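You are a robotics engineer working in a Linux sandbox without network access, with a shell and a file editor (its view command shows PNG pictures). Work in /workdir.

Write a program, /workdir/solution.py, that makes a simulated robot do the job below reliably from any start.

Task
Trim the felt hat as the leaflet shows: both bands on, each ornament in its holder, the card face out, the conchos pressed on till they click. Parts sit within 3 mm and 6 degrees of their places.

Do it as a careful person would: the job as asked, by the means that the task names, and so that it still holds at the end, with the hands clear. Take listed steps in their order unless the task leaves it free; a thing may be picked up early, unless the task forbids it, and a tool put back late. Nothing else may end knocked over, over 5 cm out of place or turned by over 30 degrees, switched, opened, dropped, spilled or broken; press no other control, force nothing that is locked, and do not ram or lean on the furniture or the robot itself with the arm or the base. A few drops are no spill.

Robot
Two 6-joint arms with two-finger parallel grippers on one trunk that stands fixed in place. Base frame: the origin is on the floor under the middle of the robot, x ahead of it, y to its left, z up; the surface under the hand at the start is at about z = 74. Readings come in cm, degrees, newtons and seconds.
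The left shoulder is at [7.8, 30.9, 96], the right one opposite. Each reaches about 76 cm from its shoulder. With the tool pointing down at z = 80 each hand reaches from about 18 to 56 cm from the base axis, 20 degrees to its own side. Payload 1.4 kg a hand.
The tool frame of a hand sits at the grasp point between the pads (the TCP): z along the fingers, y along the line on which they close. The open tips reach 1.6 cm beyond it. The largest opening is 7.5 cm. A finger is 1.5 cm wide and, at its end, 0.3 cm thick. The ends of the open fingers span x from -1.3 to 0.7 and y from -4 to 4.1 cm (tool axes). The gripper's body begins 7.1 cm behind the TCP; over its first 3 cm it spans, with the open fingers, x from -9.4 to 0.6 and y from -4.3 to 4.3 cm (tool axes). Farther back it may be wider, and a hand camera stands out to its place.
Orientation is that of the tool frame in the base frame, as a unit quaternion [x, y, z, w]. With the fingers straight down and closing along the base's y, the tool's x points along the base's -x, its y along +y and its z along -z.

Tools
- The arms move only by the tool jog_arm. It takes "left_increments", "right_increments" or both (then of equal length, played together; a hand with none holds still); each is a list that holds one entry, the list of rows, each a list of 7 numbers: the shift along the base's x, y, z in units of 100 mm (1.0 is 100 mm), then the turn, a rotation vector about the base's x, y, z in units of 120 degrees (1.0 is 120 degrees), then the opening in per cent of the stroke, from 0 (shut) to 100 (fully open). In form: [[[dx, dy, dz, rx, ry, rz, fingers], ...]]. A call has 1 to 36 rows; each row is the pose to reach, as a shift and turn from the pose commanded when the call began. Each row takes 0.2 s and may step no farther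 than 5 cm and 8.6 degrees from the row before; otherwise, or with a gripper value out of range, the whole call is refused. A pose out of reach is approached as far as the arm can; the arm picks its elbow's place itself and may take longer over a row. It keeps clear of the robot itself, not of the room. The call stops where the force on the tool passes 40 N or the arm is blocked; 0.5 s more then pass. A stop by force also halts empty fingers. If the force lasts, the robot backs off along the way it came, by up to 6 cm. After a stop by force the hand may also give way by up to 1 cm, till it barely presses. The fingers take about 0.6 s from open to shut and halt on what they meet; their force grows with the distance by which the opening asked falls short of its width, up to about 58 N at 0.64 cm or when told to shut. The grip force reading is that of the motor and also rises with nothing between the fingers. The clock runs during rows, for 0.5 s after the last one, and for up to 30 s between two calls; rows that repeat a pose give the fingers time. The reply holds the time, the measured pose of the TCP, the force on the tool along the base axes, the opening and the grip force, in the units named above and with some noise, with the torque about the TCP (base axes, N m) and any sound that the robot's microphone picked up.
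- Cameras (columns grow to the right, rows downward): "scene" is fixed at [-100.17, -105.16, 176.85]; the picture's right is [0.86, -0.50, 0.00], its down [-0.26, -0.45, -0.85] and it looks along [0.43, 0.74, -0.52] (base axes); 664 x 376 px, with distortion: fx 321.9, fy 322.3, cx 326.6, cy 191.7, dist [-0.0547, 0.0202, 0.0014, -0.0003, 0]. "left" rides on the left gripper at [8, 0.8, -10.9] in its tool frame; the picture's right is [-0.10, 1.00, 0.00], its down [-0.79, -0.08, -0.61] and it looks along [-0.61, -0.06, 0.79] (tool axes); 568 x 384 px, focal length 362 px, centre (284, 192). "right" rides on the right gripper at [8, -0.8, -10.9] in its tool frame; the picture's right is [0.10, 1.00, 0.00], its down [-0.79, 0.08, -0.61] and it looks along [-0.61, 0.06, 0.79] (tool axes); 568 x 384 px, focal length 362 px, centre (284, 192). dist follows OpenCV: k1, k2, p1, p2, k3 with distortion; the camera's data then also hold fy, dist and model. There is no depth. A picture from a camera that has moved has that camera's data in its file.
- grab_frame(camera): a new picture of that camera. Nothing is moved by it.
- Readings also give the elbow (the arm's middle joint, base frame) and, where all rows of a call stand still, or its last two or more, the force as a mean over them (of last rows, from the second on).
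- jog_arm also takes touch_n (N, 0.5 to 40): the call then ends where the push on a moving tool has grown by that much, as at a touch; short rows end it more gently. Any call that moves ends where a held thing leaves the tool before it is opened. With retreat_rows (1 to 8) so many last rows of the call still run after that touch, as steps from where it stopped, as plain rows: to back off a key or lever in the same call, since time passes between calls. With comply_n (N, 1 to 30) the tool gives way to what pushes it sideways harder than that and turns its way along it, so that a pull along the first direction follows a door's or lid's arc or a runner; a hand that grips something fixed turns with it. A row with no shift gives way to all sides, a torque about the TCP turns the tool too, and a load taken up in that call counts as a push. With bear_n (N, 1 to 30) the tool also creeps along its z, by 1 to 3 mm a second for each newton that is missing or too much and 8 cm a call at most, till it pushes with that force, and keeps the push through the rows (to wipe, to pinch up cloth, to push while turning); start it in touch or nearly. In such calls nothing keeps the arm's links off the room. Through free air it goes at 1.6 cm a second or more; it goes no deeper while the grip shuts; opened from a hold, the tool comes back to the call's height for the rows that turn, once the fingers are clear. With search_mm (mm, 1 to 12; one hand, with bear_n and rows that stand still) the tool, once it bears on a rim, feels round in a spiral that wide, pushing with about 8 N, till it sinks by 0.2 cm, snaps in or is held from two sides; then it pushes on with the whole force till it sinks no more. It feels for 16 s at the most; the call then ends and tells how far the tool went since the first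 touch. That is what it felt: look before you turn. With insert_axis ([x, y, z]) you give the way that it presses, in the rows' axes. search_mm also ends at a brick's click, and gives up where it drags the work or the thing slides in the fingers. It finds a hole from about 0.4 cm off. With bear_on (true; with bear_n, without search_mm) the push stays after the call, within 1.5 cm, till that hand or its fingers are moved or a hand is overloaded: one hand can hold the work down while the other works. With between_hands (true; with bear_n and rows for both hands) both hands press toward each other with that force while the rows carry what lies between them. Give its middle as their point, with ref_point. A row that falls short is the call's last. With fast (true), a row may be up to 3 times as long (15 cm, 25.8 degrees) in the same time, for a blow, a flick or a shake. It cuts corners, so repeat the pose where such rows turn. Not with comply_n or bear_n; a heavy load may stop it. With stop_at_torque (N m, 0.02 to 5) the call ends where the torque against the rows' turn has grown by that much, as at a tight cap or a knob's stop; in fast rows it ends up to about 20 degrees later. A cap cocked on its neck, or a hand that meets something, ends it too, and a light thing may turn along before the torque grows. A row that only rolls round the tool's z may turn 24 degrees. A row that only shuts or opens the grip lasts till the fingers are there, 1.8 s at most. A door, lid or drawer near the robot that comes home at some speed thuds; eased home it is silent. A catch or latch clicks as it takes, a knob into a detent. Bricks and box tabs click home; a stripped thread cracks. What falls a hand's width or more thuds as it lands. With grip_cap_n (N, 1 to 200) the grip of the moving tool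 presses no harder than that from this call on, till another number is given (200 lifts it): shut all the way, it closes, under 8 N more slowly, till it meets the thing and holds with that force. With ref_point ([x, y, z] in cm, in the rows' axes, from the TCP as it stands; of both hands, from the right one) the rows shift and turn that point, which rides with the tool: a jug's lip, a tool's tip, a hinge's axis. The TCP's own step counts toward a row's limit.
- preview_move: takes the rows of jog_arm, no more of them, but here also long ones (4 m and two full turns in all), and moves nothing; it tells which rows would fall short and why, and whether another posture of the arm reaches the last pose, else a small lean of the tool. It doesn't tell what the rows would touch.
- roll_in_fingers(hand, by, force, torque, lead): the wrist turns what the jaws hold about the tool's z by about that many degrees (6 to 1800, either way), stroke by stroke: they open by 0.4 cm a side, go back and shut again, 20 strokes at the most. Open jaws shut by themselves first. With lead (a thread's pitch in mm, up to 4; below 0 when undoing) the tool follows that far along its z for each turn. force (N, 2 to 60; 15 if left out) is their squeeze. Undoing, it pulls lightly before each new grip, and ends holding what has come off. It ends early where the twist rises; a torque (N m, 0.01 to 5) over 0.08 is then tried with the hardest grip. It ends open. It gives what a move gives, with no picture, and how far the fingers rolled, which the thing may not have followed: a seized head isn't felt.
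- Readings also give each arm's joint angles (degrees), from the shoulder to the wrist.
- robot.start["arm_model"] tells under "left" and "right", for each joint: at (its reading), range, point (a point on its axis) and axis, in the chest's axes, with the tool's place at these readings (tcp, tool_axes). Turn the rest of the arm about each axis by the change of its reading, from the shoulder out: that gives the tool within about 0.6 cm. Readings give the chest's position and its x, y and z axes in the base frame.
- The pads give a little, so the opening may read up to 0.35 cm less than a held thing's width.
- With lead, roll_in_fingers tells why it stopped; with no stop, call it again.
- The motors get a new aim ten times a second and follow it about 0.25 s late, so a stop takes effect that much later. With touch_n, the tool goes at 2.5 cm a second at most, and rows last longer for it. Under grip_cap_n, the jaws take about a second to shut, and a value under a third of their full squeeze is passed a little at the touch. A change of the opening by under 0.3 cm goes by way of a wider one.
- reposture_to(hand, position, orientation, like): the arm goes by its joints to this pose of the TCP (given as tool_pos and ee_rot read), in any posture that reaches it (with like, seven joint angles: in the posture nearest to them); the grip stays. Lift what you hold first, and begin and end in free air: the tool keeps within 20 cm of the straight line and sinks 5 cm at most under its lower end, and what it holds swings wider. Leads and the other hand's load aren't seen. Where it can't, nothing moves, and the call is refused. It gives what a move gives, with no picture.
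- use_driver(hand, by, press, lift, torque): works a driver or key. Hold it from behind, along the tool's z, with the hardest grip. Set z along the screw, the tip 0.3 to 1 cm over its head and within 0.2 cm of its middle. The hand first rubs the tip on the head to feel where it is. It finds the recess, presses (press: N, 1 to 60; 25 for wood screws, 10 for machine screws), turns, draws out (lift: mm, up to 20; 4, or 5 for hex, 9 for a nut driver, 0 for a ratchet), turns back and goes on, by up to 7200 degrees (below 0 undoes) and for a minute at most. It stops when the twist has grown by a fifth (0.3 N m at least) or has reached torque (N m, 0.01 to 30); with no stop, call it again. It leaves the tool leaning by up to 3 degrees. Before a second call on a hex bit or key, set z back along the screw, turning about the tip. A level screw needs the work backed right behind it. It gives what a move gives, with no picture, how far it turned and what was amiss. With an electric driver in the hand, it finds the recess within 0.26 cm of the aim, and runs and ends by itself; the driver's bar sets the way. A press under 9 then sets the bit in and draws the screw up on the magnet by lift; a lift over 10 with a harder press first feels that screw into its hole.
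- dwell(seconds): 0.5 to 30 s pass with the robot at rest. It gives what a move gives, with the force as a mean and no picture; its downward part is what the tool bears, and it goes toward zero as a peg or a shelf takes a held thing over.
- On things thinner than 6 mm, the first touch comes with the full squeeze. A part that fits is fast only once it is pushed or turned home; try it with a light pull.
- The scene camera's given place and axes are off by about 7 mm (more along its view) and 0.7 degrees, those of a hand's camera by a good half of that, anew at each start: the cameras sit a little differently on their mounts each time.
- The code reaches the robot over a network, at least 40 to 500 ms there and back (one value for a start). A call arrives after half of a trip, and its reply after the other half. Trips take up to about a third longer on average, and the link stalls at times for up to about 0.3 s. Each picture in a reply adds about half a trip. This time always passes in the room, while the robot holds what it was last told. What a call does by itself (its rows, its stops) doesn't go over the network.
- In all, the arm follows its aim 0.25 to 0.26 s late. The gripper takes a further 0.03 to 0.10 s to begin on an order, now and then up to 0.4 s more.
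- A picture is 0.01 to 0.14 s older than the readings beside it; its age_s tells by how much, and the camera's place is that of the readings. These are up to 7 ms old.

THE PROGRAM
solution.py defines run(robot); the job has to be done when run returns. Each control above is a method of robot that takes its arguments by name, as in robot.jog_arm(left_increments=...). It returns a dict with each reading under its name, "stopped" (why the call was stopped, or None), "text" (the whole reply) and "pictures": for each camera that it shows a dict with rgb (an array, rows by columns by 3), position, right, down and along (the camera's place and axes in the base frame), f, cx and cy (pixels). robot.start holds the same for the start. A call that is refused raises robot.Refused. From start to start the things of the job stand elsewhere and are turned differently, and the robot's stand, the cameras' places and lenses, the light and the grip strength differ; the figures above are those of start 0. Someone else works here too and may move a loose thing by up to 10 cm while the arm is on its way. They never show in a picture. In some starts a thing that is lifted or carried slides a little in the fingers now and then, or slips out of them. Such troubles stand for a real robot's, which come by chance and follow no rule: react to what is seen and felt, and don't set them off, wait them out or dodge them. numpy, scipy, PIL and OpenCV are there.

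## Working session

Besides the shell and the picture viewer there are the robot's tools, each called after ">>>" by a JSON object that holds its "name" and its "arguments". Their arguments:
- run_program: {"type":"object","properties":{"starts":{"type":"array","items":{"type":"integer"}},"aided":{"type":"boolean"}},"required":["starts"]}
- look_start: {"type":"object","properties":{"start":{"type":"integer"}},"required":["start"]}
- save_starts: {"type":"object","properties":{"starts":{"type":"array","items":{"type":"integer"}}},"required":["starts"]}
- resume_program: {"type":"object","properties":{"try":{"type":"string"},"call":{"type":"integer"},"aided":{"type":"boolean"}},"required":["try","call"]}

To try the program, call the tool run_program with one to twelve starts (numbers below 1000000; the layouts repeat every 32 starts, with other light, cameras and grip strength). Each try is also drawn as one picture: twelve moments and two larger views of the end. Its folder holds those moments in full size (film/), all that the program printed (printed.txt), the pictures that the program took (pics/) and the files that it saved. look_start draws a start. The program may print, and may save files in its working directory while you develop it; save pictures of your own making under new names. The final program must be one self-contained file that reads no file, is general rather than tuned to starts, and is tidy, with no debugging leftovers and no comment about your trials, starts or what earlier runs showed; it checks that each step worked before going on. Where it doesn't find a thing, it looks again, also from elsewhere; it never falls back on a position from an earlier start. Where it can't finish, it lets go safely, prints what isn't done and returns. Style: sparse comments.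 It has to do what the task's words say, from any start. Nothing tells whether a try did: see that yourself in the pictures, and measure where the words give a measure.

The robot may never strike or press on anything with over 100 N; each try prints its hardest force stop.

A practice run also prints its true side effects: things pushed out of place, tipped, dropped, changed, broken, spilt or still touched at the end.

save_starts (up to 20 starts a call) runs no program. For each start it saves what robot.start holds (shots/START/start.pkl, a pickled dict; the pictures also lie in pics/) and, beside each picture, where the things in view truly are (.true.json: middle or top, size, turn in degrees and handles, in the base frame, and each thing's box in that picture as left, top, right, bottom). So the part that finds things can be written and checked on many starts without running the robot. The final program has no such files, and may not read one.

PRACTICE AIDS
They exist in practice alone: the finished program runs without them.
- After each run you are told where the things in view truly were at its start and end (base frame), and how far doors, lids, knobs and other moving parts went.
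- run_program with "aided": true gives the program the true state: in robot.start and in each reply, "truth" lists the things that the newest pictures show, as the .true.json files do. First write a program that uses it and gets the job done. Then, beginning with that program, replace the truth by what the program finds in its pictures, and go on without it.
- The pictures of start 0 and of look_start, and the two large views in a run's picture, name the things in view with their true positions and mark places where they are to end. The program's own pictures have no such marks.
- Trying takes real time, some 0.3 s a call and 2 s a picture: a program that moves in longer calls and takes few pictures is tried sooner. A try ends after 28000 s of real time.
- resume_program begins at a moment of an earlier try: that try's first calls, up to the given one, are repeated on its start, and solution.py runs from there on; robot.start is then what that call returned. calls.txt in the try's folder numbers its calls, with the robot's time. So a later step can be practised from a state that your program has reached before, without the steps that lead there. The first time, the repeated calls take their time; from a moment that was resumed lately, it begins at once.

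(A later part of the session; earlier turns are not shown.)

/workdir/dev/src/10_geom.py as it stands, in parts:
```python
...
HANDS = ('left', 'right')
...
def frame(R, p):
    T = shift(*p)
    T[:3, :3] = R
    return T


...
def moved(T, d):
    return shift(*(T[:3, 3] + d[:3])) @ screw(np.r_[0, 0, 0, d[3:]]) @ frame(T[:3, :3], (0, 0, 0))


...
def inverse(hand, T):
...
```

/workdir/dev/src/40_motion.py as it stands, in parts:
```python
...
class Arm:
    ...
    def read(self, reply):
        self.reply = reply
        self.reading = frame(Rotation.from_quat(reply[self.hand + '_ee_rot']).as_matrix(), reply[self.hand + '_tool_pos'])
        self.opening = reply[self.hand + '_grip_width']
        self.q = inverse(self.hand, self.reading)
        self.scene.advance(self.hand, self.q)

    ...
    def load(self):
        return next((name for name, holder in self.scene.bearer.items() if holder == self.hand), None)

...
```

View /workdir/tmp/a.png

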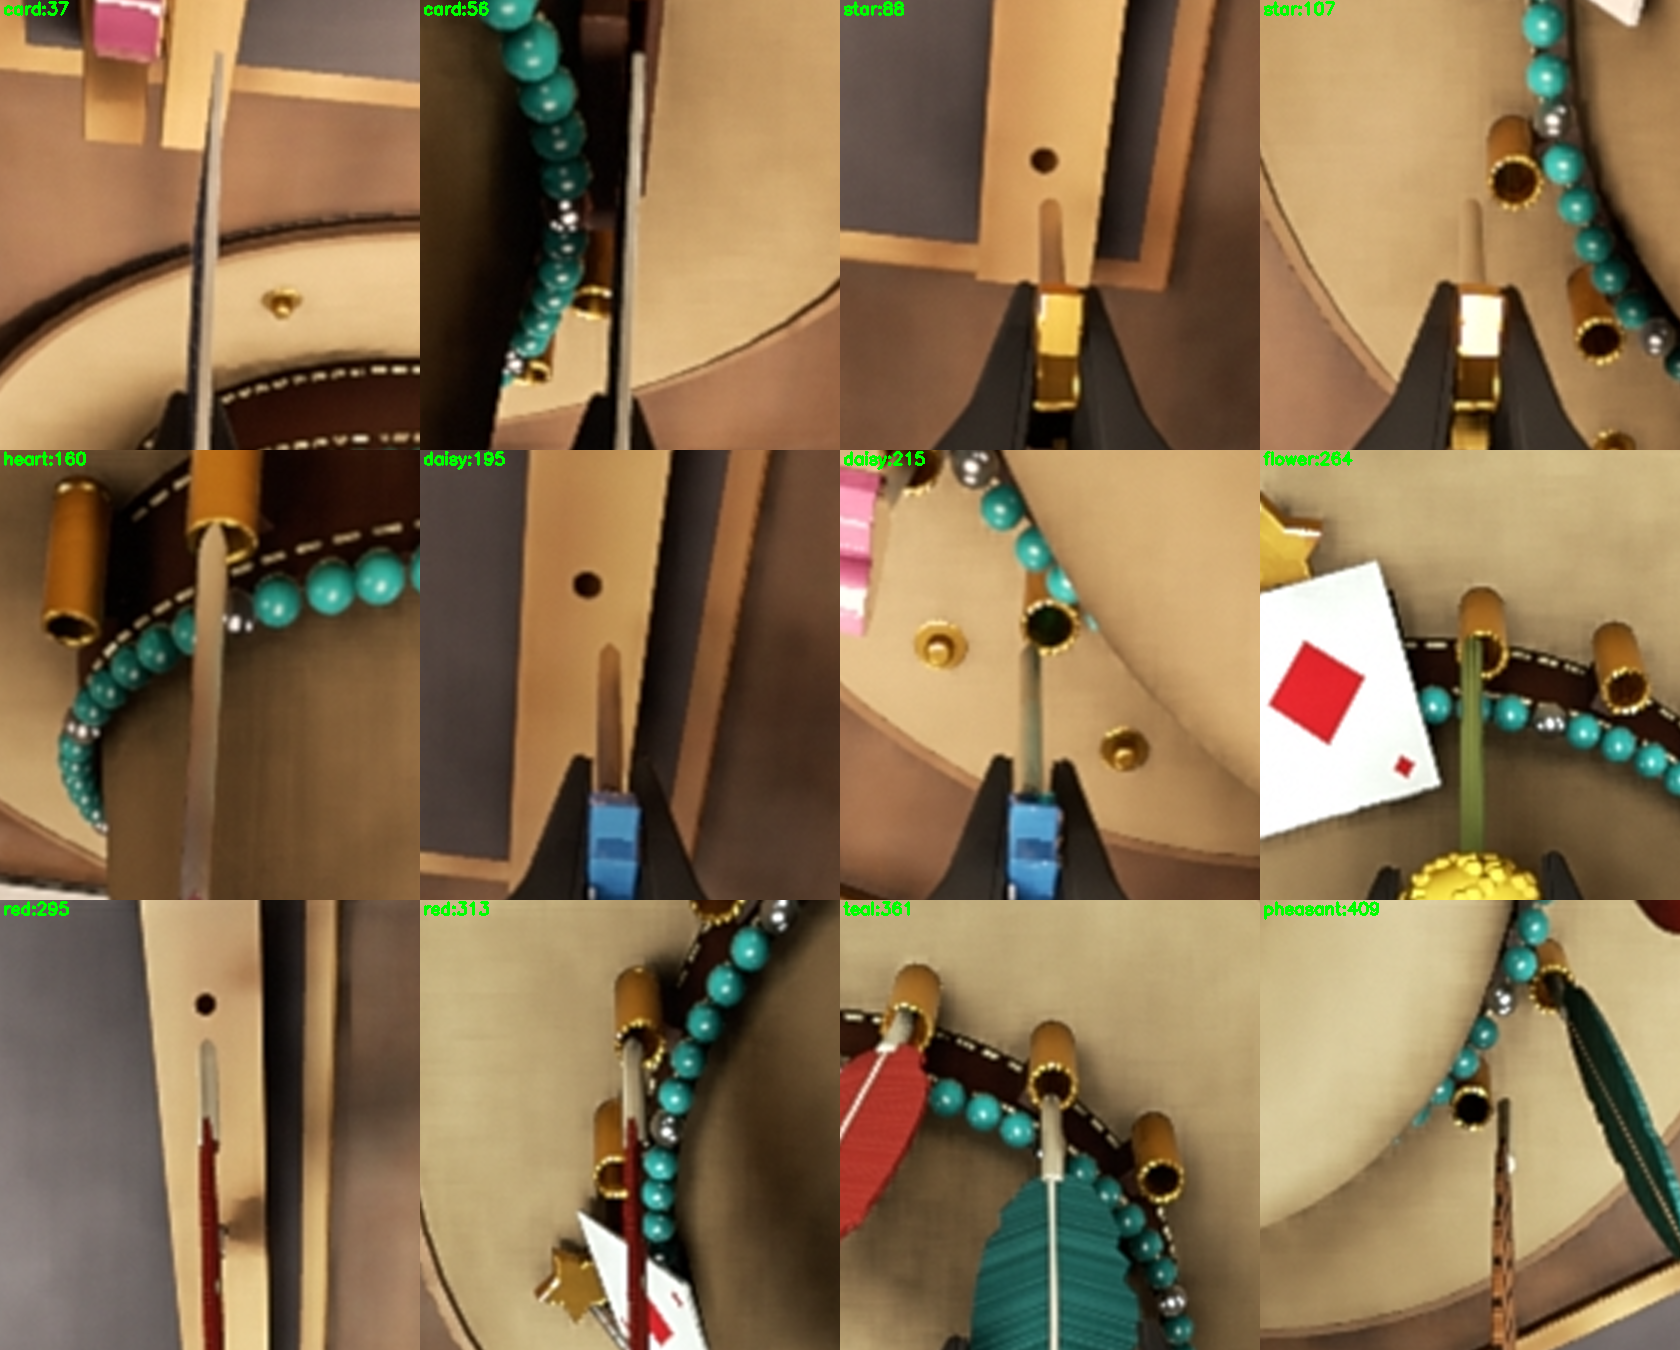

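```bash
cd /workdir && cat > dev/j2.py <<'E'
exec(open('/workdir/dev/load.py').read())
def jlog(run):
    L=pickle.load(open(f'/workdir/runs/{run}/log.pkl','rb')); out=[]; sent={}; last={}
    for e in L['log']:
        r=e['r']
        if 'left_tool_pos' not in r: continue
        for h in HANDS:
            T=frame(Rotation.from_quat(r[h+'_ee_rot']).as_matrix(),r[h+'_tool_pos'])
            if h+'_increments' in e['kw']:
                rows=e['kw'][h+'_increments'][0]
                if 'sent' in e: sent[h]=e['sent'][h]
                if h not in sent: sent[h]=None
                if sent[h] is None: sent[h]=L.get('start',{}).get(h)
                out.append(dict(n=e['n'],h=h,rows=np.array(rows),q0=last.get(h),q1=inverse(h,T),T=T,stop=r['stopped'] or 'short' in r['text'],f=r[h+'_wrist_force'],t=r['time']))
            last[h]=inverse(h,T)
    return out,L
if __name__=='__main__':
    O,L=jlog('014_start7'); L0=pickle.load(open('/workdir/runs/011_start7/log.pkl','rb'))['log'][-1]['r']
    sent={h:frame(Rotation.from_quat(L0[h+'_ee_rot']).as_matrix(),L0[h+'_tool_pos']) for h in HANDS}
    for o in O:
        h=o['h']; sent[h]=moved(sent[h],o['rows'][-1][:6]*(10,10,10,120,120,120)); c=inverse(h,sent[h])
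        if o['stop']: sent[h]=o['T']
        if 89<o['n']<116 or 342<o['n']<370: print(o['n'],len(o['rows']),'ask',c-o['q0'],'went',o['q1']-o['q0'],'' if o['n'] not in (100,360) else o['q1'])
    print([e['r']['text'][-420:] for e in L['log'] if e['n']==164])
E
python3 dev/j2.py
```

```text
90 1 ask [ 0.01  0.67  2.07 -3.15  0.56 -0.29] went [ 0.05  0.04 -0.02 -0.65  0.02 -0.08] 
92 1 ask [-0.99  2.11  2.85 -4.64  3.31  1.43] went [-0.26  1.07  0.72 -1.4   1.1   0.27] 
93 1 ask [-0.81 -1.79  2.64 -3.85  2.27  1.6 ] went [-0.03 -1.13  0.54 -1.07  0.41  0.81] 
94 1 ask [-0.91  1.67  2.27 -2.99  1.96 -0.08] went [-0.07  0.28  0.12  0.01  0.07 -0.07] 
95 1 ask [-0.82 -0.09  2.3  -3.12  1.85 -0.08] went [-0.08 -0.01  0.17 -0.2   0.15  0.07] 
96 1 ask [-0.77  2.46  2.76 -4.45  1.71 -0.08] went [-0.02  1.2   1.12 -1.55  0.03  0.07] 
97 1 ask [-0.83 -0.09  0.19 -2.92  1.73 -0.08] went [-0.1  -0.18 -0.36 -0.59  0.02 -0.06] 
98 1 ask [-0.69 -0.09  2.15 -2.51  1.64 -0.08] went [-0.04 -0.    0.41  0.    0.06 -0.02] 
99 1 ask [ 0.84 -0.09  0.19 -2.35  0.1  -0.08] went [ 0.66  0.02 -0.45  0.15 -0.53 -0.02] 
101 1 ask [-1.25  2.06  2.53 -3.75  2.06 -0.08] went [-0.74  0.5   0.71 -0.71  0.18  0.04] 
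102 1 ask [ 0.08  1.73  1.86 -3.11  1.89 -0.08] went [ 0.18  0.26  0.25 -0.38  0.31  0.07] 
103 1 ask [ 0.39 -0.08  0.19 -2.76  0.1  -0.08] went [ 0.13  0.15 -0.55  0.05 -0.47  0.02] 
104 1 ask [-0.88 -0.08  2.01 -2.65  2.07 -0.08] went [-0.29  0.04 -0.08 -0.    0.16 -0.04] 
106 1 ask [-0.66  1.96  2.61 -3.7   1.88 -0.08] went [ 0.06  0.29  0.97 -0.67  0.22 -0.18] 
108 1 ask [-0.67  2.39  2.14 -4.08  1.7  -0.08] went [-0.01  0.87  0.46 -1.07  0.01  0.02] 
110 1 ask [-0.68  2.07  2.02 -4.05  1.67 -0.08] went [-0.01  0.65  0.3  -1.17  0.1  -0.01] 
111 1 ask [ 0.41  2.1   2.12 -4.07  0.11 -0.08] went [ 0.29  0.79  0.21 -0.96 -0.41  0.04] 
113 1 ask [-0.81  1.82  2.72 -4.97  1.92 -0.08] went [-0.07  0.34  0.84 -1.54  0.04 -0.11] 
114 1 ask [-0.7   2.26  2.39 -4.69  1.81 -0.08] went [-0.07  0.81  0.4  -1.2   0.    0.07] 
343 4 ask [-0.04  0.29 -0.51  0.27  0.1  -0.19] went [ 0.03 -0.04  0.07 -0.07 -0.11 -0.03] 
345 6 ask [-0.05 -0.88 -9.28  9.73  0.1  -0.17] went [-0.04 -1.   -7.33  8.42  0.21  0.05] 
347 15 ask [-23.75  -7.93  14.42  -6.37   0.31   6.83] went [-23.45  -9.19  14.05  -5.98   0.26   6.22] 
349 1 ask [-0.33  1.82  2.05 -2.49  0.1  -0.23] went [-0.11  0.44  1.34 -1.71  0.09 -0.01] 
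350 1 ask [-0.32 -1.9  -0.4   0.21  0.1  -0.23] went [ 0.05 -0.43 -0.14 -0.06 -0.11 -0.16] 
351 1 ask [-0.46  0.24 -0.4   0.21  0.1  -0.23] went [-0.09 -0.37  0.19 -0.24  0.01  0.1 ] 
352 1 ask [ 0.    1.69  0.97  0.21  0.1  -0.23] went [ 0.05  0.15  0.08  0.1   0.05 -0.05] 
353 1 ask [-0.46  2.07  1.81 -2.07  0.1  -0.23] went [-0.07  0.65  1.15 -1.22  0.01  0.06] 
354 1 ask [ 0.   -1.66 -0.39 -1.05  0.1  -0.23] went [ 0.19 -0.28  0.04 -0.56 -0.13 -0.07] 
355 1 ask [-0.52  0.24 -0.39  1.04  0.1  -0.23] went [-0.17 -0.09 -0.06  0.21  0.09 -0.06] 
356 1 ask [ 0.    0.24  0.94  0.21  0.1  -0.23] went [ 0.18  0.03  0.66 -0.02 -0.05 -0.07] 
358 1 ask [-0.24  1.67  0.61 -1.46  0.1  -0.23] went [-0.07  0.14  0.46 -1.01  0.01  0.07] 
360 1 ask [ 0.    1.77  0.74 -1.35  0.1  -0.23] went [-0.09  0.12  0.4  -1.03  0.08  0.09] [-42.97  37.51  76.23  66.26  -0.99  27.8 ]
362 1 ask [ 0.    1.93  1.02 -0.98  0.1  -0.23] went [ 0.01  0.02  1.32 -1.09 -0.04 -0.13] 
364 1 ask [ 0.    2.07  0.08 -0.51  0.1  -0.23] went [-0.02  0.49 -0.14 -0.1  -0.04  0.02] 
365 1 ask [ 0.3   1.89  0.82 -1.45  0.1  -0.23] went [ 0.24  0.3   0.49 -0.95 -0.03 -0.01] 
367 1 ask [ 0.    1.84  1.22 -1.62  0.1  -0.23] went [-0.02  0.13  1.09 -1.22  0.   -0.1 ] 
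368 1 ask [ 0.    1.97  0.79 -1.36  0.1  -0.23] went [-0.01  0.31  0.78 -1.08 -0.    0.01] 
["force: 21.6\nright_joint angles: [33.9, -6.2, 0.0, 153.1, -5.7, 105.5, 18.9]\nright_elbow: [5.37, -30.48, 122.21]\nright hand out of reach, approached as far as the arm can: row 1 (row 1: the arm would meet the robot's body; short by 0.4 cm and 0.0 degrees)\nright joints allow a turn about the tool's z of: [100.0, -140.0]\nchest position: [-0.01, 0.01, 96.01]\nchest axes: [[1.0, 0.0, 0.0], [0.0, 1.0, 0.0], [0.0, 0.0, 1.0]]"]
```

```bash
cd /workdir && ls && wc -l dev/src/*.py dev/*.py
```

```text
dev
pics
runs
sheet.py
shots
solution.py
start0
tmp
   122 dev/src/10_geom.py
   162 dev/src/20_models.py
    98 dev/src/25_shapes.py
    80 dev/src/30_vision.py
   249 dev/src/35_scene.py
   197 dev/src/40_motion.py
    11 dev/b1.py
    49 dev/ba.py
    48 dev/batch.py
    43 dev/cal.py
    29 dev/e1.py
    36 dev/e2.py
    11 dev/e3.py
    24 dev/e4.py
    15 dev/e5.py
    32 dev/e6.py
    34 dev/e7.py
    45 dev/e8.py
     9 dev/ed.py
   107 dev/em.py
     8 dev/f1.py
    15 dev/f2.py
    56 dev/harness.py
     9 dev/hist.py
    40 dev/j1.py
    24 dev/j2.py
    25 dev/k.py
    26 dev/k1.py
    26 dev/leaf.py
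    63 dev/lib0.py
    52 dev/load.py
    14 dev/ov.py
     5 dev/r1.py
    17 dev/r2.py
    10 dev/r3.py
    18 dev/t1.py
    25 dev/t2.py
    14 dev/t3.py
    10 dev/t4.py
    46 dev/t5.py
    15 dev/t6.py
     5 dev/v1.py
    10 dev/v2.py
  1934 total
```

```bash
cd /workdir && cat dev/src/10_geom.py dev/src/20_models.py
```

```text
"""Trim the felt hat: both bands, the card, three conchos, three picks, the feathers and the flower.

Lengths are in cm and angles in degrees. Each thing has an edge model. One Kalman filter fits these
to the hand cameras' pictures, and with them the arms' joint offsets and the cameras' mounts.
"""
import itertools

import cv2
import numpy as np
from scipy.spatial.transform import Rotation

TABLE = 74.0
HANDS = ('left', 'right')
DOWN = np.diag([-1.0, 1, -1, 1])


# ---------------------------------------------------------------- frames

def shift(x=0.0, y=0.0, z=0.0):
    T = np.eye(4)
    T[:3, 3] = x, y, z
    return T


def turn(axis, angle):
    i, j = {'x': (1, 2), 'y': (2, 0), 'z': (0, 1)}[axis]
    c, s = np.cos(np.radians(angle)), np.sin(np.radians(angle))
    T = np.eye(4)
    T[i, i], T[i, j], T[j, i], T[j, j] = c, -s, s, c
    return T


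def frame(R, p):
    T = shift(*p)
    T[:3, :3] = R
    return T


def screw(d):
    return frame(cv2.Rodrigues(np.radians(d[3:]))[0], d[:3])


def gap(A, B):
    """Shift and rotation vector from pose B to pose A, in the axes that both are given in."""
    return np.r_[A[:3, 3] - B[:3, 3], Rotation.from_matrix(A[:3, :3] @ B[:3, :3].T).as_rotvec(degrees=True)]


def moved(T, d):
    return shift(*(T[:3, 3] + d[:3])) @ screw(np.r_[0, 0, 0, d[3:]]) @ frame(T[:3, :3], (0, 0, 0))


def inv(T):
    return frame(T[:3, :3].T, -T[:3, :3].T @ T[:3, 3])


def carry(T, P):
    return np.asarray(P) @ T[:3, :3].T + T[:3, 3]


def unit(v):
    return v / (np.linalg.norm(v, axis=-1, keepdims=True) + 1e-12)


def heading(T):
    return np.degrees(np.arctan2(T[1, 0], T[0, 0]))


def wrap(angle):
    return (angle + 180) % 360 - 180


def flat(x, y, z, yaw):
    return shift(x, y, z) @ turn('z', yaw)


def aim(p, yaw=0.0, pitch=0.0):
    """A tool pose pointing down; its camera looks along yaw, and pitch lifts the fingers that way."""
    return flat(*p, yaw) @ turn('y', -pitch) @ DOWN


# ---------------------------------------------------------------- arm

BASE = {'left': np.array([6.0, 30, 96]), 'right': np.array([6.0, -30, 96])}
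UPPER, FORE, BEND, WRIST = 26.4, np.hypot(24.5, 6), np.degrees(np.arctan2(6, 24.5)), 7.4
HAND = np.array([4.4, 0, 16.63])
LOWEST = np.array([-140, -88, 22, -88, -88, -118])
HIGHEST = np.array([140, 118, 172, 88, 88, 118])


def links(hand, q):
    """Frames of the shoulder, the elbow, the two wrist joints and the tool."""
    shoulder = flat(*BASE[hand], q[0]) @ shift(x=2) @ turn('y', q[1])
    elbow = shoulder @ shift(z=UPPER) @ turn('y', q[2])
    wrist = elbow @ turn('y', -BEND) @ shift(z=FORE) @ turn('y', BEND + q[3])
    palm = wrist @ shift(z=WRIST) @ turn('y', -180) @ turn('x', q[4]) @ turn('z', q[5]) @ DOWN
    return shoulder, elbow, wrist, palm, palm @ shift(*HAND)


def forward(hand, q):
    return links(hand, q)[-1]


def inverse(hand, T):
    palm = T[:3, 3] - T[:3, :3] @ HAND - BASE[hand]
    swing = np.degrees(np.arctan2(palm[1], palm[0]))
    R = (turn('z', -swing) @ T @ DOWN)[:3, :3]
    pitch, roll, spin = np.degrees([np.arctan2(R[0, 2], R[2, 2]), np.arcsin(np.clip(-R[1, 2], -1, 1)),
                                    np.arctan2(R[1, 0], R[1, 1])])
    x = np.hypot(*palm[:2]) - 2 + WRIST * np.sin(np.radians(pitch))
    z = palm[2] + WRIST * np.cos(np.radians(pitch))
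    cosine = (x * x + z * z - UPPER ** 2 - FORE ** 2) / (2 * UPPER * FORE)
    if abs(cosine) > 1:
        return None
    bend = np.arccos(cosine)
    lift = np.degrees(np.arctan2(x, z) - np.arctan2(FORE * np.sin(bend), UPPER + FORE * np.cos(bend)))
    fold = np.degrees(bend) + BEND
    return np.array([swing, lift, fold, pitch + 180 - lift - fold, roll, spin])


def slack(q):
    return -99 if q is None else min((q - LOWEST).min(), (HIGHEST - q).min())


# ---------------------------------------------------------------- edge models

COLOUR = dict(table=(150, 108, 75), felt=(105, 95, 100), wood=(220, 180, 120), shade=(120, 85, 35),
              hat=(205, 180, 130), binding=(180, 138, 95), stud=(130, 90, 15), rim=(150, 95, 70),
              leather=(50, 24, 15), bore=(50, 28, 5), brass=(200, 160, 60), tube=(150, 90, 20),
              bead=(50, 180, 170), silver=(130, 115, 105), finger=(30, 30, 30), paper=(235, 230, 222),
              quill=(215, 205, 185), red=(165, 30, 30), teal=(25, 105, 100), pheasant=(120, 65, 25),
              stalk=(65, 65, 20), flower=(215, 180, 30), star=(160, 105, 20), heart=(195, 80, 120),
              daisy=(60, 110, 175), ground=(np.nan,) * 3)
UP = np.array([0.0, 0, 1])
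TUBES = {'pheasant': (-10.49, -2.84, -17.7), 'teal': (-8.86, -5.66, -12.6), 'red': (-6.41, -7.77, -8.3),
         'flower': (-3.52, -9.06, -4), 'star': (6.18, -7.92, 7.4), 'heart': (9.02, -5.47, 12.7),
         'daisy': (10.66, -2.29, 18.4)}
STUDS = np.array([(12.92, -4.44), (13.83, 0), (12.92, 4.44)])


def edge(P, T, left, right, facing=(0, 0, 0), also=(0, 0, 0), radius=0, weight=1):
    """Rows of point, tangent, left and right colour, two normals that must face the camera, a rod's radius, weight."""
    parts = np.broadcast_arrays(*map(np.atleast_2d, (P, unit(np.array(T, float)), COLOUR[left], COLOUR[right], facing, also)))
    return np.c_[np.hstack(parts), np.tile((radius, weight), (len(parts[0]), 1))]


def oval(a, b, z, n, x=0, y=0):
    t = (np.arange(n) + 0.5) * 2 * np.pi / n
    return np.c_[x + a * np.cos(t), y + b * np.sin(t), z + 0 * t], unit(np.c_[-a * np.sin(t), b * np.cos(t), 0 * t])


def line(points, n):
    points = np.array(points, float)
    steps = np.diff(points, axis=0)
    along = ((np.arange(n) + 0.5) / n)[:, None, None]
    return (points[:-1] + along * steps).reshape(-1, 3), unit(np.tile(steps, (n, 1)))


def sided(P, T, left, right, side):
    """A level edge that shows only from its right (1) or its left (-1)."""
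    return edge(P, T, left, right, side * np.cross(T, UP))


def rod(P, T, radius, colour, ground='ground'):
    return np.vstack([edge(P, sign * np.array(T), colour, ground, radius=radius) for sign in (1, -1)])


def ball(centre, radius, colour, n, lower_half=False):
    T = oval(1, 1, 0, n)[1]
    if lower_half:
        return edge(centre, T, colour, 'ground', 0.25 * np.cross(T, UP), radius=radius)
    return rod(centre, unit(T + np.outer(np.arange(n) % 2, UP)), radius, colour)


def crease(P, a, b, colour):
    """Where two faces with the normals a and b meet; it is an outline if just one of them shows."""
    return np.vstack([edge(P, np.cross(m, n), colour, 'ground', 30 * np.array(m), -30 * np.array(n)) for m, n in ((a, b), (b, a))])


def upright(outline):
    return [(x, 0, z) for x, z in outline]


def plate(outline, half, colour, n):
    P, T = line(upright(outline), n)
    return np.vstack([crease(P + (0, side * half, 0), (0, side, 0), np.cross(T, (0, -1, 0)), colour) for side in (1, -1)])


def stem(top, radius, colour):
    return np.r_[rod(*line([(0, 0, 0.2), (0, 0, top)], 10), radius, colour), ball((0, 0, radius / 2), radius, colour, 16, True)]


def board_edges(top):
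    return np.r_[
        edge(*line([(-11.72, 9, 0.86), (-11.72, -14.25, 0.86), (11.72, -14.25, 0.86), (11.72, 9, 0.86)], 20), 'felt', 'wood'),
        sided(*line([(-12.5, 9, 0.8), (-12.5, -15, 0.8), (12.5, -15, 0.8), (12.5, 9, 0.8)], 20), 'wood', 'table', -1),
        sided(*line([(10.7, 10.56, 0.86), (-10.7, 10.56, 0.86)], 20), 'felt', 'shade', -1),
        sided(*line([(10.7, 10.56, top), (-10.7, 10.56, top)], 10), 'shade', 'wood', -1),
        edge(*line([(10.7, 13.01, top), (-10.7, 13.01, top)], 20), 'wood', 'table', (0, -1, -0.5))]


def curl(y):
    y = np.minimum(np.abs(y) / 14.41, 1)
    return 0.46 + 0.12 * y ** 2 + 1.15 * y ** 4 + 0.11 * y ** 8


def hat_edges(a=15.97, b=14.41, c=0.07, d=0.26, z=-0.25):
    P = oval(a, b, 0, 100)[0]
    P[:, 2] = curl(P[:, 1])
    T = np.roll(P, -1, 0) - np.roll(P, 1, 0)
    studs = [edge(*oval(0.56, 0.56, 0.56, 10, x, y), 'stud', 'hat') for x, y in STUDS]
    return np.vstack([edge(P, T, 'hat', 'binding', weight=0.2), *studs,
                      edge(P[::2] * (1 + c / a, 1 + d / b, 1) + (0, 0, z), T[::2], 'binding', 'table', radius=0.1, weight=0.2)])


def leather_edges(c=0.6, by=9.28, bz=2.5, fy=9.78, fz=1.77, lz=0.18, w=2.27, tr=0.5, tb=0.22, br=0.34, tz=2.82):
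    rows = [sided(*oval(9.52, 8.16, 2.87, 70), 'leather', 'rim', -1),
            sided(*oval(9.52, 8.16, 2.87, 50), 'ground', 'rim', 1),
            sided(*oval(9.9, 8.54, 2.87, 50), 'rim', 'ground', -1),
            sided(*oval(9.82, 8.46, 0, 40), 'ground', 'leather', -1),
            sided(*line([(c - 2.1, -by, bz), (c + 2.1, -by, bz)], 6), 'rim', 'leather', 1),
            sided(*line([(c - 2.1, -fy, fz), (c + 2.1, -fy, fz)], 6), 'rim', 'leather', 1),
            sided(*line([(c - 2.1, -fy, lz), (c + 2.1, -fy, lz)], 6), 'leather', 'ground', 1)]
    for side in (1, -1):
        rows += [crease(line([(c + w * side, -fy, 0.3), (c + w * side, -fy, 1.7)], 3)[0], (0, -1, 0), (side, 0, 0), 'leather'),
                 crease(line([(c + w * side, -fy, lz), (c + w * side, -9.1, lz)], 2)[0], (0, 0, -1), (side, 0, 0), 'leather')]
    for x, y, _ in TUBES.values():
        P, T = oval(tr, tr, tb, 8, x, y)
        rows += [edge(*oval(br, br, tz, 10, x, y), 'bore', 'brass'), edge(P, T, 'tube', 'ground', 0.3 * np.cross(T, UP)),
                 rod(*line([(x, y, 0.3), (x, y, 2.5)], 4), tr, 'tube')]
    return np.vstack(rows)


def bead_edges(r=0.34, a=9.97, b=8.59, e=0.035):
    t = np.radians(np.arange(0, 360, 5))
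    t += e * np.sin(2 * t)
    P, T = np.c_[a * np.cos(t), b * np.sin(t), 0 * t], unit(np.c_[-a * np.sin(t), b * np.cos(t), 0 * t])
    silver = np.arange(72) % 6 == 0
    joints = [edge(P[silver] + 0.42 * side * T[silver] + 0.1 * across * np.cross(T[silver], UP), side * np.cross(T[silver], UP), 'bead', 'silver')
              for side in (1, -1) for across in (1, -1)]
    return np.vstack([rod(P[~silver], T[~silver], r, 'bead'), *joints])


def feather_edges(colour, length):
    t, width = (0.04, 0.1, 0.2, 0.35, 0.5, 0.65, 0.8, 0.92, 1), (0.55, 0.8, 1.05, 1.22, 1.24, 1.12, 0.85, 0.5, 0.1)
    half = np.c_[width, 3.7 + (length - 3.7) * np.array(t)]
    vane = plate(np.r_[half, half[::-1] * (-1, 1)], 0.02, colour, 2)
    shaft = rod(*line([(0, 0, 4.2), (0, 0, length)], 14), 0.09, 'quill', colour)
    vane[:, 12:15] = unit(vane[:, 12:15]) * np.where(np.abs(unit(vane[:, 12:15])[:, 1:2]) > 0.99, 0.6, 30)
    return np.r_[vane, shaft, stem(3.7, 0.2, 'quill')]


def rosette(points, outer, inner):
    k = np.arange(2 * points + 1)
    r, t = np.where(k % 2, inner, outer), k * np.pi / points
    return np.c_[-r * np.sin(t), 6.65 + r * np.cos(t)]


def heart():
    half = np.array([(0, 5.6), (0.45, 6.05), (0.9, 6.55), (1.03, 7), (0.85, 7.35), (0.5, 7.42), (0.15, 7.2)])
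    return np.r_[half, half[::-1] * (-1, 1)]


def card_edges():
    rows = [plate([(-1.9, 0), (1.9, 0), (1.9, 6), (-1.9, 6), (-1.9, 0)], 0.05, 'paper', 8)]
    for x, z, w, h, n in ((0, 3, 1.03, 1.4, 5), (-1.35, 5.42, 0.2, 0.28, 1)):
        P, T = line(upright([(x, z - h), (x + w, z), (x, z + h), (x - w, z), (x, z - h)]), n)
        rows.append(edge(P - (0, 0.05, 0), T, 'red', 'paper', (0, -0.6, 0)))
    return np.vstack(rows)


def leaflet_edges():
    return edge(*line([(-21, -2, 21), (-21, -9.6, 0.1), (21, -9.6, 0.1), (21, -2, 21)], 30), 'paper', 'ground', (0, -1, 0.3))


def finger_edges(opening):
    outline = [(0.79, 0.16, 1.16), (0.81, 0.62, -1.5), (0.84, 2.06, -5)]
    back = [(-3.48, 0, -2.5), (-0.39, -0.15, 0.96), (0.79, -0.11, 1.16)]
    rows = []
    for side in (1, -1):
        for points, n in ((outline, 10), ([back[2], outline[0]], 3), (back, 6))[:3 if opening > 5 else 2]:
            points = (np.array(points) + (0, opening / 2, 0)) * (1, side, 1)
            rows.append(edge(*line(points[::-side], n), 'finger', 'felt'))
    return np.vstack(rows)
```

```bash
cd /workdir && cat dev/src/25_shapes.py dev/src/30_vision.py
```

```text
# ---------------------------------------------------------------- solids, as signed distances

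def box(P, low, high):
    d = np.maximum(np.subtract(low, P), P - high)
    return np.linalg.norm(np.maximum(d, 0), axis=-1) + np.minimum(d.max(-1), 0)


def off_oval(P, a, b):
    x, y = P[..., 0] + 1e-6, P[..., 1]
    r = np.hypot(x / a, y / b)
    return (r - 1) * r / np.hypot(x / a ** 2, y / b ** 2)


def slab(side, P, low, high):
    up = np.maximum(low - P[..., 2], P[..., 2] - high)
    return np.hypot(np.maximum(side, 0), np.maximum(up, 0)) + np.minimum(np.maximum(side, up), 0)


def hat_solid(P):
    taper = np.interp(P[..., 2], (0.5, 9, 10, 10.7, 11.2), (0, 0.9, 1.05, 1.4, 2))
    return np.minimum(slab(off_oval(P, 16.1, 14.7), P, 0, curl(P[..., 1])), slab(off_oval(P, 9.7, 8.35) + taper, P, 0, 11.2))


def board_solid(top):
    return lambda P: np.minimum(box(P, (-12.5, -15, 0), (12.5, 15, 0.85)), box(P, (-11.7, 10.55, 0), (11.7, 13, top)))


def leather_solid(P):
    tubes = np.min([np.hypot(P[..., 0] - x, P[..., 1] - y) for x, y, _ in TUBES.values()], 0) - 0.55
    wall = np.abs(off_oval(P, 10.01, 8.65) + 0.105 * np.clip(P[..., 2], 0, 3)) - 0.19
    return np.minimum(slab(np.minimum(wall, tubes), P, 0, 2.8), box(P, (-1.67, -9.78, 0.2), (2.87, -8.6, 2.3)))


def bead_solid(P):
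    return np.hypot(off_oval(P, 9.97, 8.61), P[..., 2]) - 0.4


def ornament_solid(neck, width, depth, length):
    return lambda P: np.minimum(box(P, (-width, -depth, neck), (width, depth, length)),
                                slab(np.hypot(P[..., 0], P[..., 1]) - 0.18, P, 0, neck))


def concho_solid(P):
    return slab(np.hypot(P[..., 0], P[..., 1]) - 1.2, P, 0, 0.8)


def leaflet_solid(P):
    lean = (np.abs(P[..., 1]) - 9.7) * 0.94 + P[..., 2] * 0.34
    return np.maximum(np.maximum(lean, np.abs(P[..., 0]) - 21), P[..., 2] - 26.5)


def robot_solid(P):
    return box(P, (-30, -40, 0), (14, 40, 90))


class Kind:
    """A thing's edges, its solid, balls that stand for it while it is carried, and the edge points that prove it."""

    def __init__(self, edges, solid, points=((0, 0, 0),), radius=0.2, enough=40):
        self.edges, self.solid, self.enough = edges, solid, enough
        self.balls = np.c_[points, np.full(len(points), radius)]
        self.middle = (edges[:, :3].min(0) + edges[:, :3].max(0)) / 2
        self.extent = np.linalg.norm(edges[:, :3] - self.middle, axis=1).max() + 1.5


def ornament(edges, neck, width, depth, length):
    points = [(x, 0, z) for z in np.arange(0.2, length, 0.9) for x in ((0,) if z < neck else (0.2 - width, 0, width - 0.2))]
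    kind = Kind(np.vstack(edges), ornament_solid(neck, width, depth, length), points, enough=14)
    kind.width, kind.depth, kind.length = width, depth, length
    return kind


FEATHERS = {'red': 13.2, 'teal': 14.3, 'pheasant': 15.6}
PICKS = {'star': rosette(5, 1.17, 0.62), 'heart': heart(), 'daisy': rosette(8, 1.08, 0.85)}
CONCHOS = ('concho 1', 'concho 2', 'concho 3')
KINDS = {
    'hat': Kind(hat_edges(), hat_solid),
    'leather band': Kind(leather_edges(), leather_solid,
                         np.r_[oval(10, 8.65, 0.2, 24)[0], [(1.03 * x, 1.03 * y, 0.4) for x, y, _ in TUBES.values()]]),
    'bead band': Kind(bead_edges(), bead_solid, oval(9.97, 8.61, 0, 24)[0], 0.4),
    'feather board': Kind(board_edges(3.82), board_solid(3.8)),
    'pick board': Kind(board_edges(3.02), board_solid(3.0)),
    'leaflet': Kind(leaflet_edges(), leaflet_solid, enough=25),
    'card': ornament([card_edges()], 0, 1.9, 0.05, 6),
    'flower': ornament([ball((0, 0, 10), 1.08, 'flower', 10), stem(8.8, 0.17, 'stalk')], 9, 1.05, 1.05, 11),
    **{name: ornament([feather_edges(name, length)], 4.2, 1.2, 0.1, length) for name, length in FEATHERS.items()},
    **{name: ornament([plate(outline, 0.28, name, 2), stem(5.5, 0.16, 'silver')], 5.7, 1.05, 0.3, outline[:, 1].max())
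       for name, outline in PICKS.items()},
    **{name: Kind(edge(*oval(0.55, 0.55, 0.87, 20), 'bead', 'silver', UP), concho_solid, oval(0.8, 0.8, 0.4, 6)[0], 0.4, 10)
       for name in CONCHOS}}
RACKS = {'red': ('feather board', -8.7), 'pheasant': ('feather board', -2.9), 'flower': ('feather board', 2.9),
         'teal': ('feather board', 8.7), 'card': ('pick board', -8.7), 'heart': ('pick board', -2.9),
         'daisy': ('pick board', 2.9), 'star': ('pick board', 8.7)}
SEATS = {'leather band': ('hat', shift(z=0.47)), 'bead band': ('hat', shift(z=3.72)),
         'card': ('leather band', shift(0.6, -9.42, 0.4)),
         **{name: ('leather band', flat(x, y, 0.4, yaw)) for name, (x, y, yaw) in TUBES.items()}}


# ---------------------------------------------------------------- vision

class Picture:
    def __init__(self, hand, data, q, opening):
        self.hand, self.q, self.opening = hand, q, opening
        self.focal, self.centre = data['f'], np.array([data['cx'], data['cy']]) - 0.5
        self.rgb = cv2.GaussianBlur(np.asarray(data['rgb'], np.float32), (0, 0), 0.6)
        self.backdrop = cv2.medianBlur(np.ascontiguousarray(data['rgb'], np.uint8), 21)
        self.size = np.array(self.rgb.shape[1::-1])
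        self.slopes, self.free = {}, None

    def project(self, Q):
        return Q[..., :2] / np.maximum(Q[..., 2:], 1) * self.focal + self.centre

    def look_up(self, image, u):
        u = np.clip(np.rint(u).astype(int), 0, self.size - 1)
        return image[u[..., 1], u[..., 0]]

    def response(self, edges, u, normal, blur):
        """How well the blurred picture's slopes at the pixels u agree with these edges."""
        if blur not in self.slopes:
            smooth = cv2.GaussianBlur(np.log(self.rgb + 10), (0, 0), blur)
            self.slopes[blur] = np.stack([cv2.Sobel(smooth, -1, 1, 0), cv2.Sobel(smooth, -1, 0, 1)], 2) * blur / 3.2
        side = np.where(np.isnan(edges[:, 6:7]), -6, 6)
        ground = self.look_up(self.backdrop, (u[:1] if u.ndim > normal.ndim else u) + side * normal)
        slope = (self.look_up(self.slopes[blur], u) * contrast(edges, ground, ground)[..., None, :]).sum(-1)
        along = slope[..., 0] * normal[..., 1] - slope[..., 1] * normal[..., 0]
        return np.clip((slope * normal).sum(-1) - 0.5 * np.abs(along), -0.2, 0.4)

    def find_edges(self, edges, u, normal, reach, floor=0):
        """Offset along each normal to the nearest strong edge of the expected colours, and its strength."""
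        steps = np.arange(-reach - 2, reach + 3.0)
        at = (u + steps[:, None, None] * normal).astype(np.float32)
        profile = cv2.remap(self.rgb, at[..., 0], at[..., 1], cv2.INTER_LINEAR, borderMode=cv2.BORDER_REPLICATE)
        profile = np.maximum(profile, floor * profile.max(0))
        level = cv2.blur(profile, (1, 7))[2:-2] + 10
        rise, expected = profile[2:] - profile[:-2], contrast(edges, profile[:-4], profile[4:])
        before, here, after = ((rise[k:len(rise) - 2 + k] / level * expected).sum(2) for k in range(3))
        strength = here * (here >= before) * (here >= after) * likeness(edges, profile[:-4], profile[4:])
        best = (strength * np.exp(-0.5 * (steps[2:-2, None] / (0.7 * reach)) ** 2)).argmax(0)
        a, b, c, strength = (x[best, np.arange(len(u))] for x in (before, here, after, strength))
        return steps[2:-2][best] + np.clip(0.5 * (a - c) / np.minimum(a - 2 * b + c, -1e-6), -0.5, 0.5), strength


def hue(rgb):
    logs = np.log(rgb + 10.0)
    return logs - logs.mean(-1, keepdims=True)


def contrast(edges, left, right):
    """The direction in which the log colour changes over each edge; the picture's colours stand in for the ground."""
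    left, right = (np.where(np.isnan(own), seen, own) for own, seen in ((edges[:, 6:9], left), (edges[:, 9:12], right)))
    change = np.log((right + 10.0) / (left + 10.0))
    return unit(change - 0.5 * np.isnan(edges[:, 6:12]).any(1, keepdims=True) * change.mean(-1, keepdims=True))


def likeness(edges, left, right):
    """For outlines against the ground: whether the inner side is nearer to the thing's hue than the outer one."""
    flipped = np.isnan(edges[:, 6:7])
    own = hue(np.where(flipped, edges[:, 9:12], edges[:, 6:9]))
    inner, outer = (np.linalg.norm(hue(np.where(flipped, b, a)) - own, axis=-1) for a, b in ((left, right), (right, left)))
    return np.where(np.isnan(edges[:, 6:12]).any(1), np.exp(-(inner / (0.45 + 0.6 * outer)) ** 4), 1)


def sight(edges, eye, picture):
    """For a camera at the pose eye in a model's frame: its edge points' pixels, normals and Jacobians."""
    P, T = edges[:, :3], edges[:, 3:6]
    P = P + edges[:, 18:19] * unit(np.cross(P - eye[:3, 3], T))
    Q = carry(inv(eye), P)
    depth = np.maximum(Q[:, 2:], 1)
    G = np.stack([eye[:3, k] - Q[:, k:k + 1] / depth * eye[:3, 2] for k in (0, 1)], 1) * (picture.focal / depth)[:, None]
    tangent = unit((G * T[:, None]).sum(2))
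    J = np.concatenate([G, np.radians(np.cross(P[:, None], G))], 2)
    return picture.project(Q), np.c_[-tangent[:, 1], tangent[:, 0]], J


def faces(edges, ray):
    return np.all([((normal * ray).sum(-1) > 0.12) | ~normal.any(1) for normal in (edges[:, 12:15], edges[:, 15:18])], 0)
```

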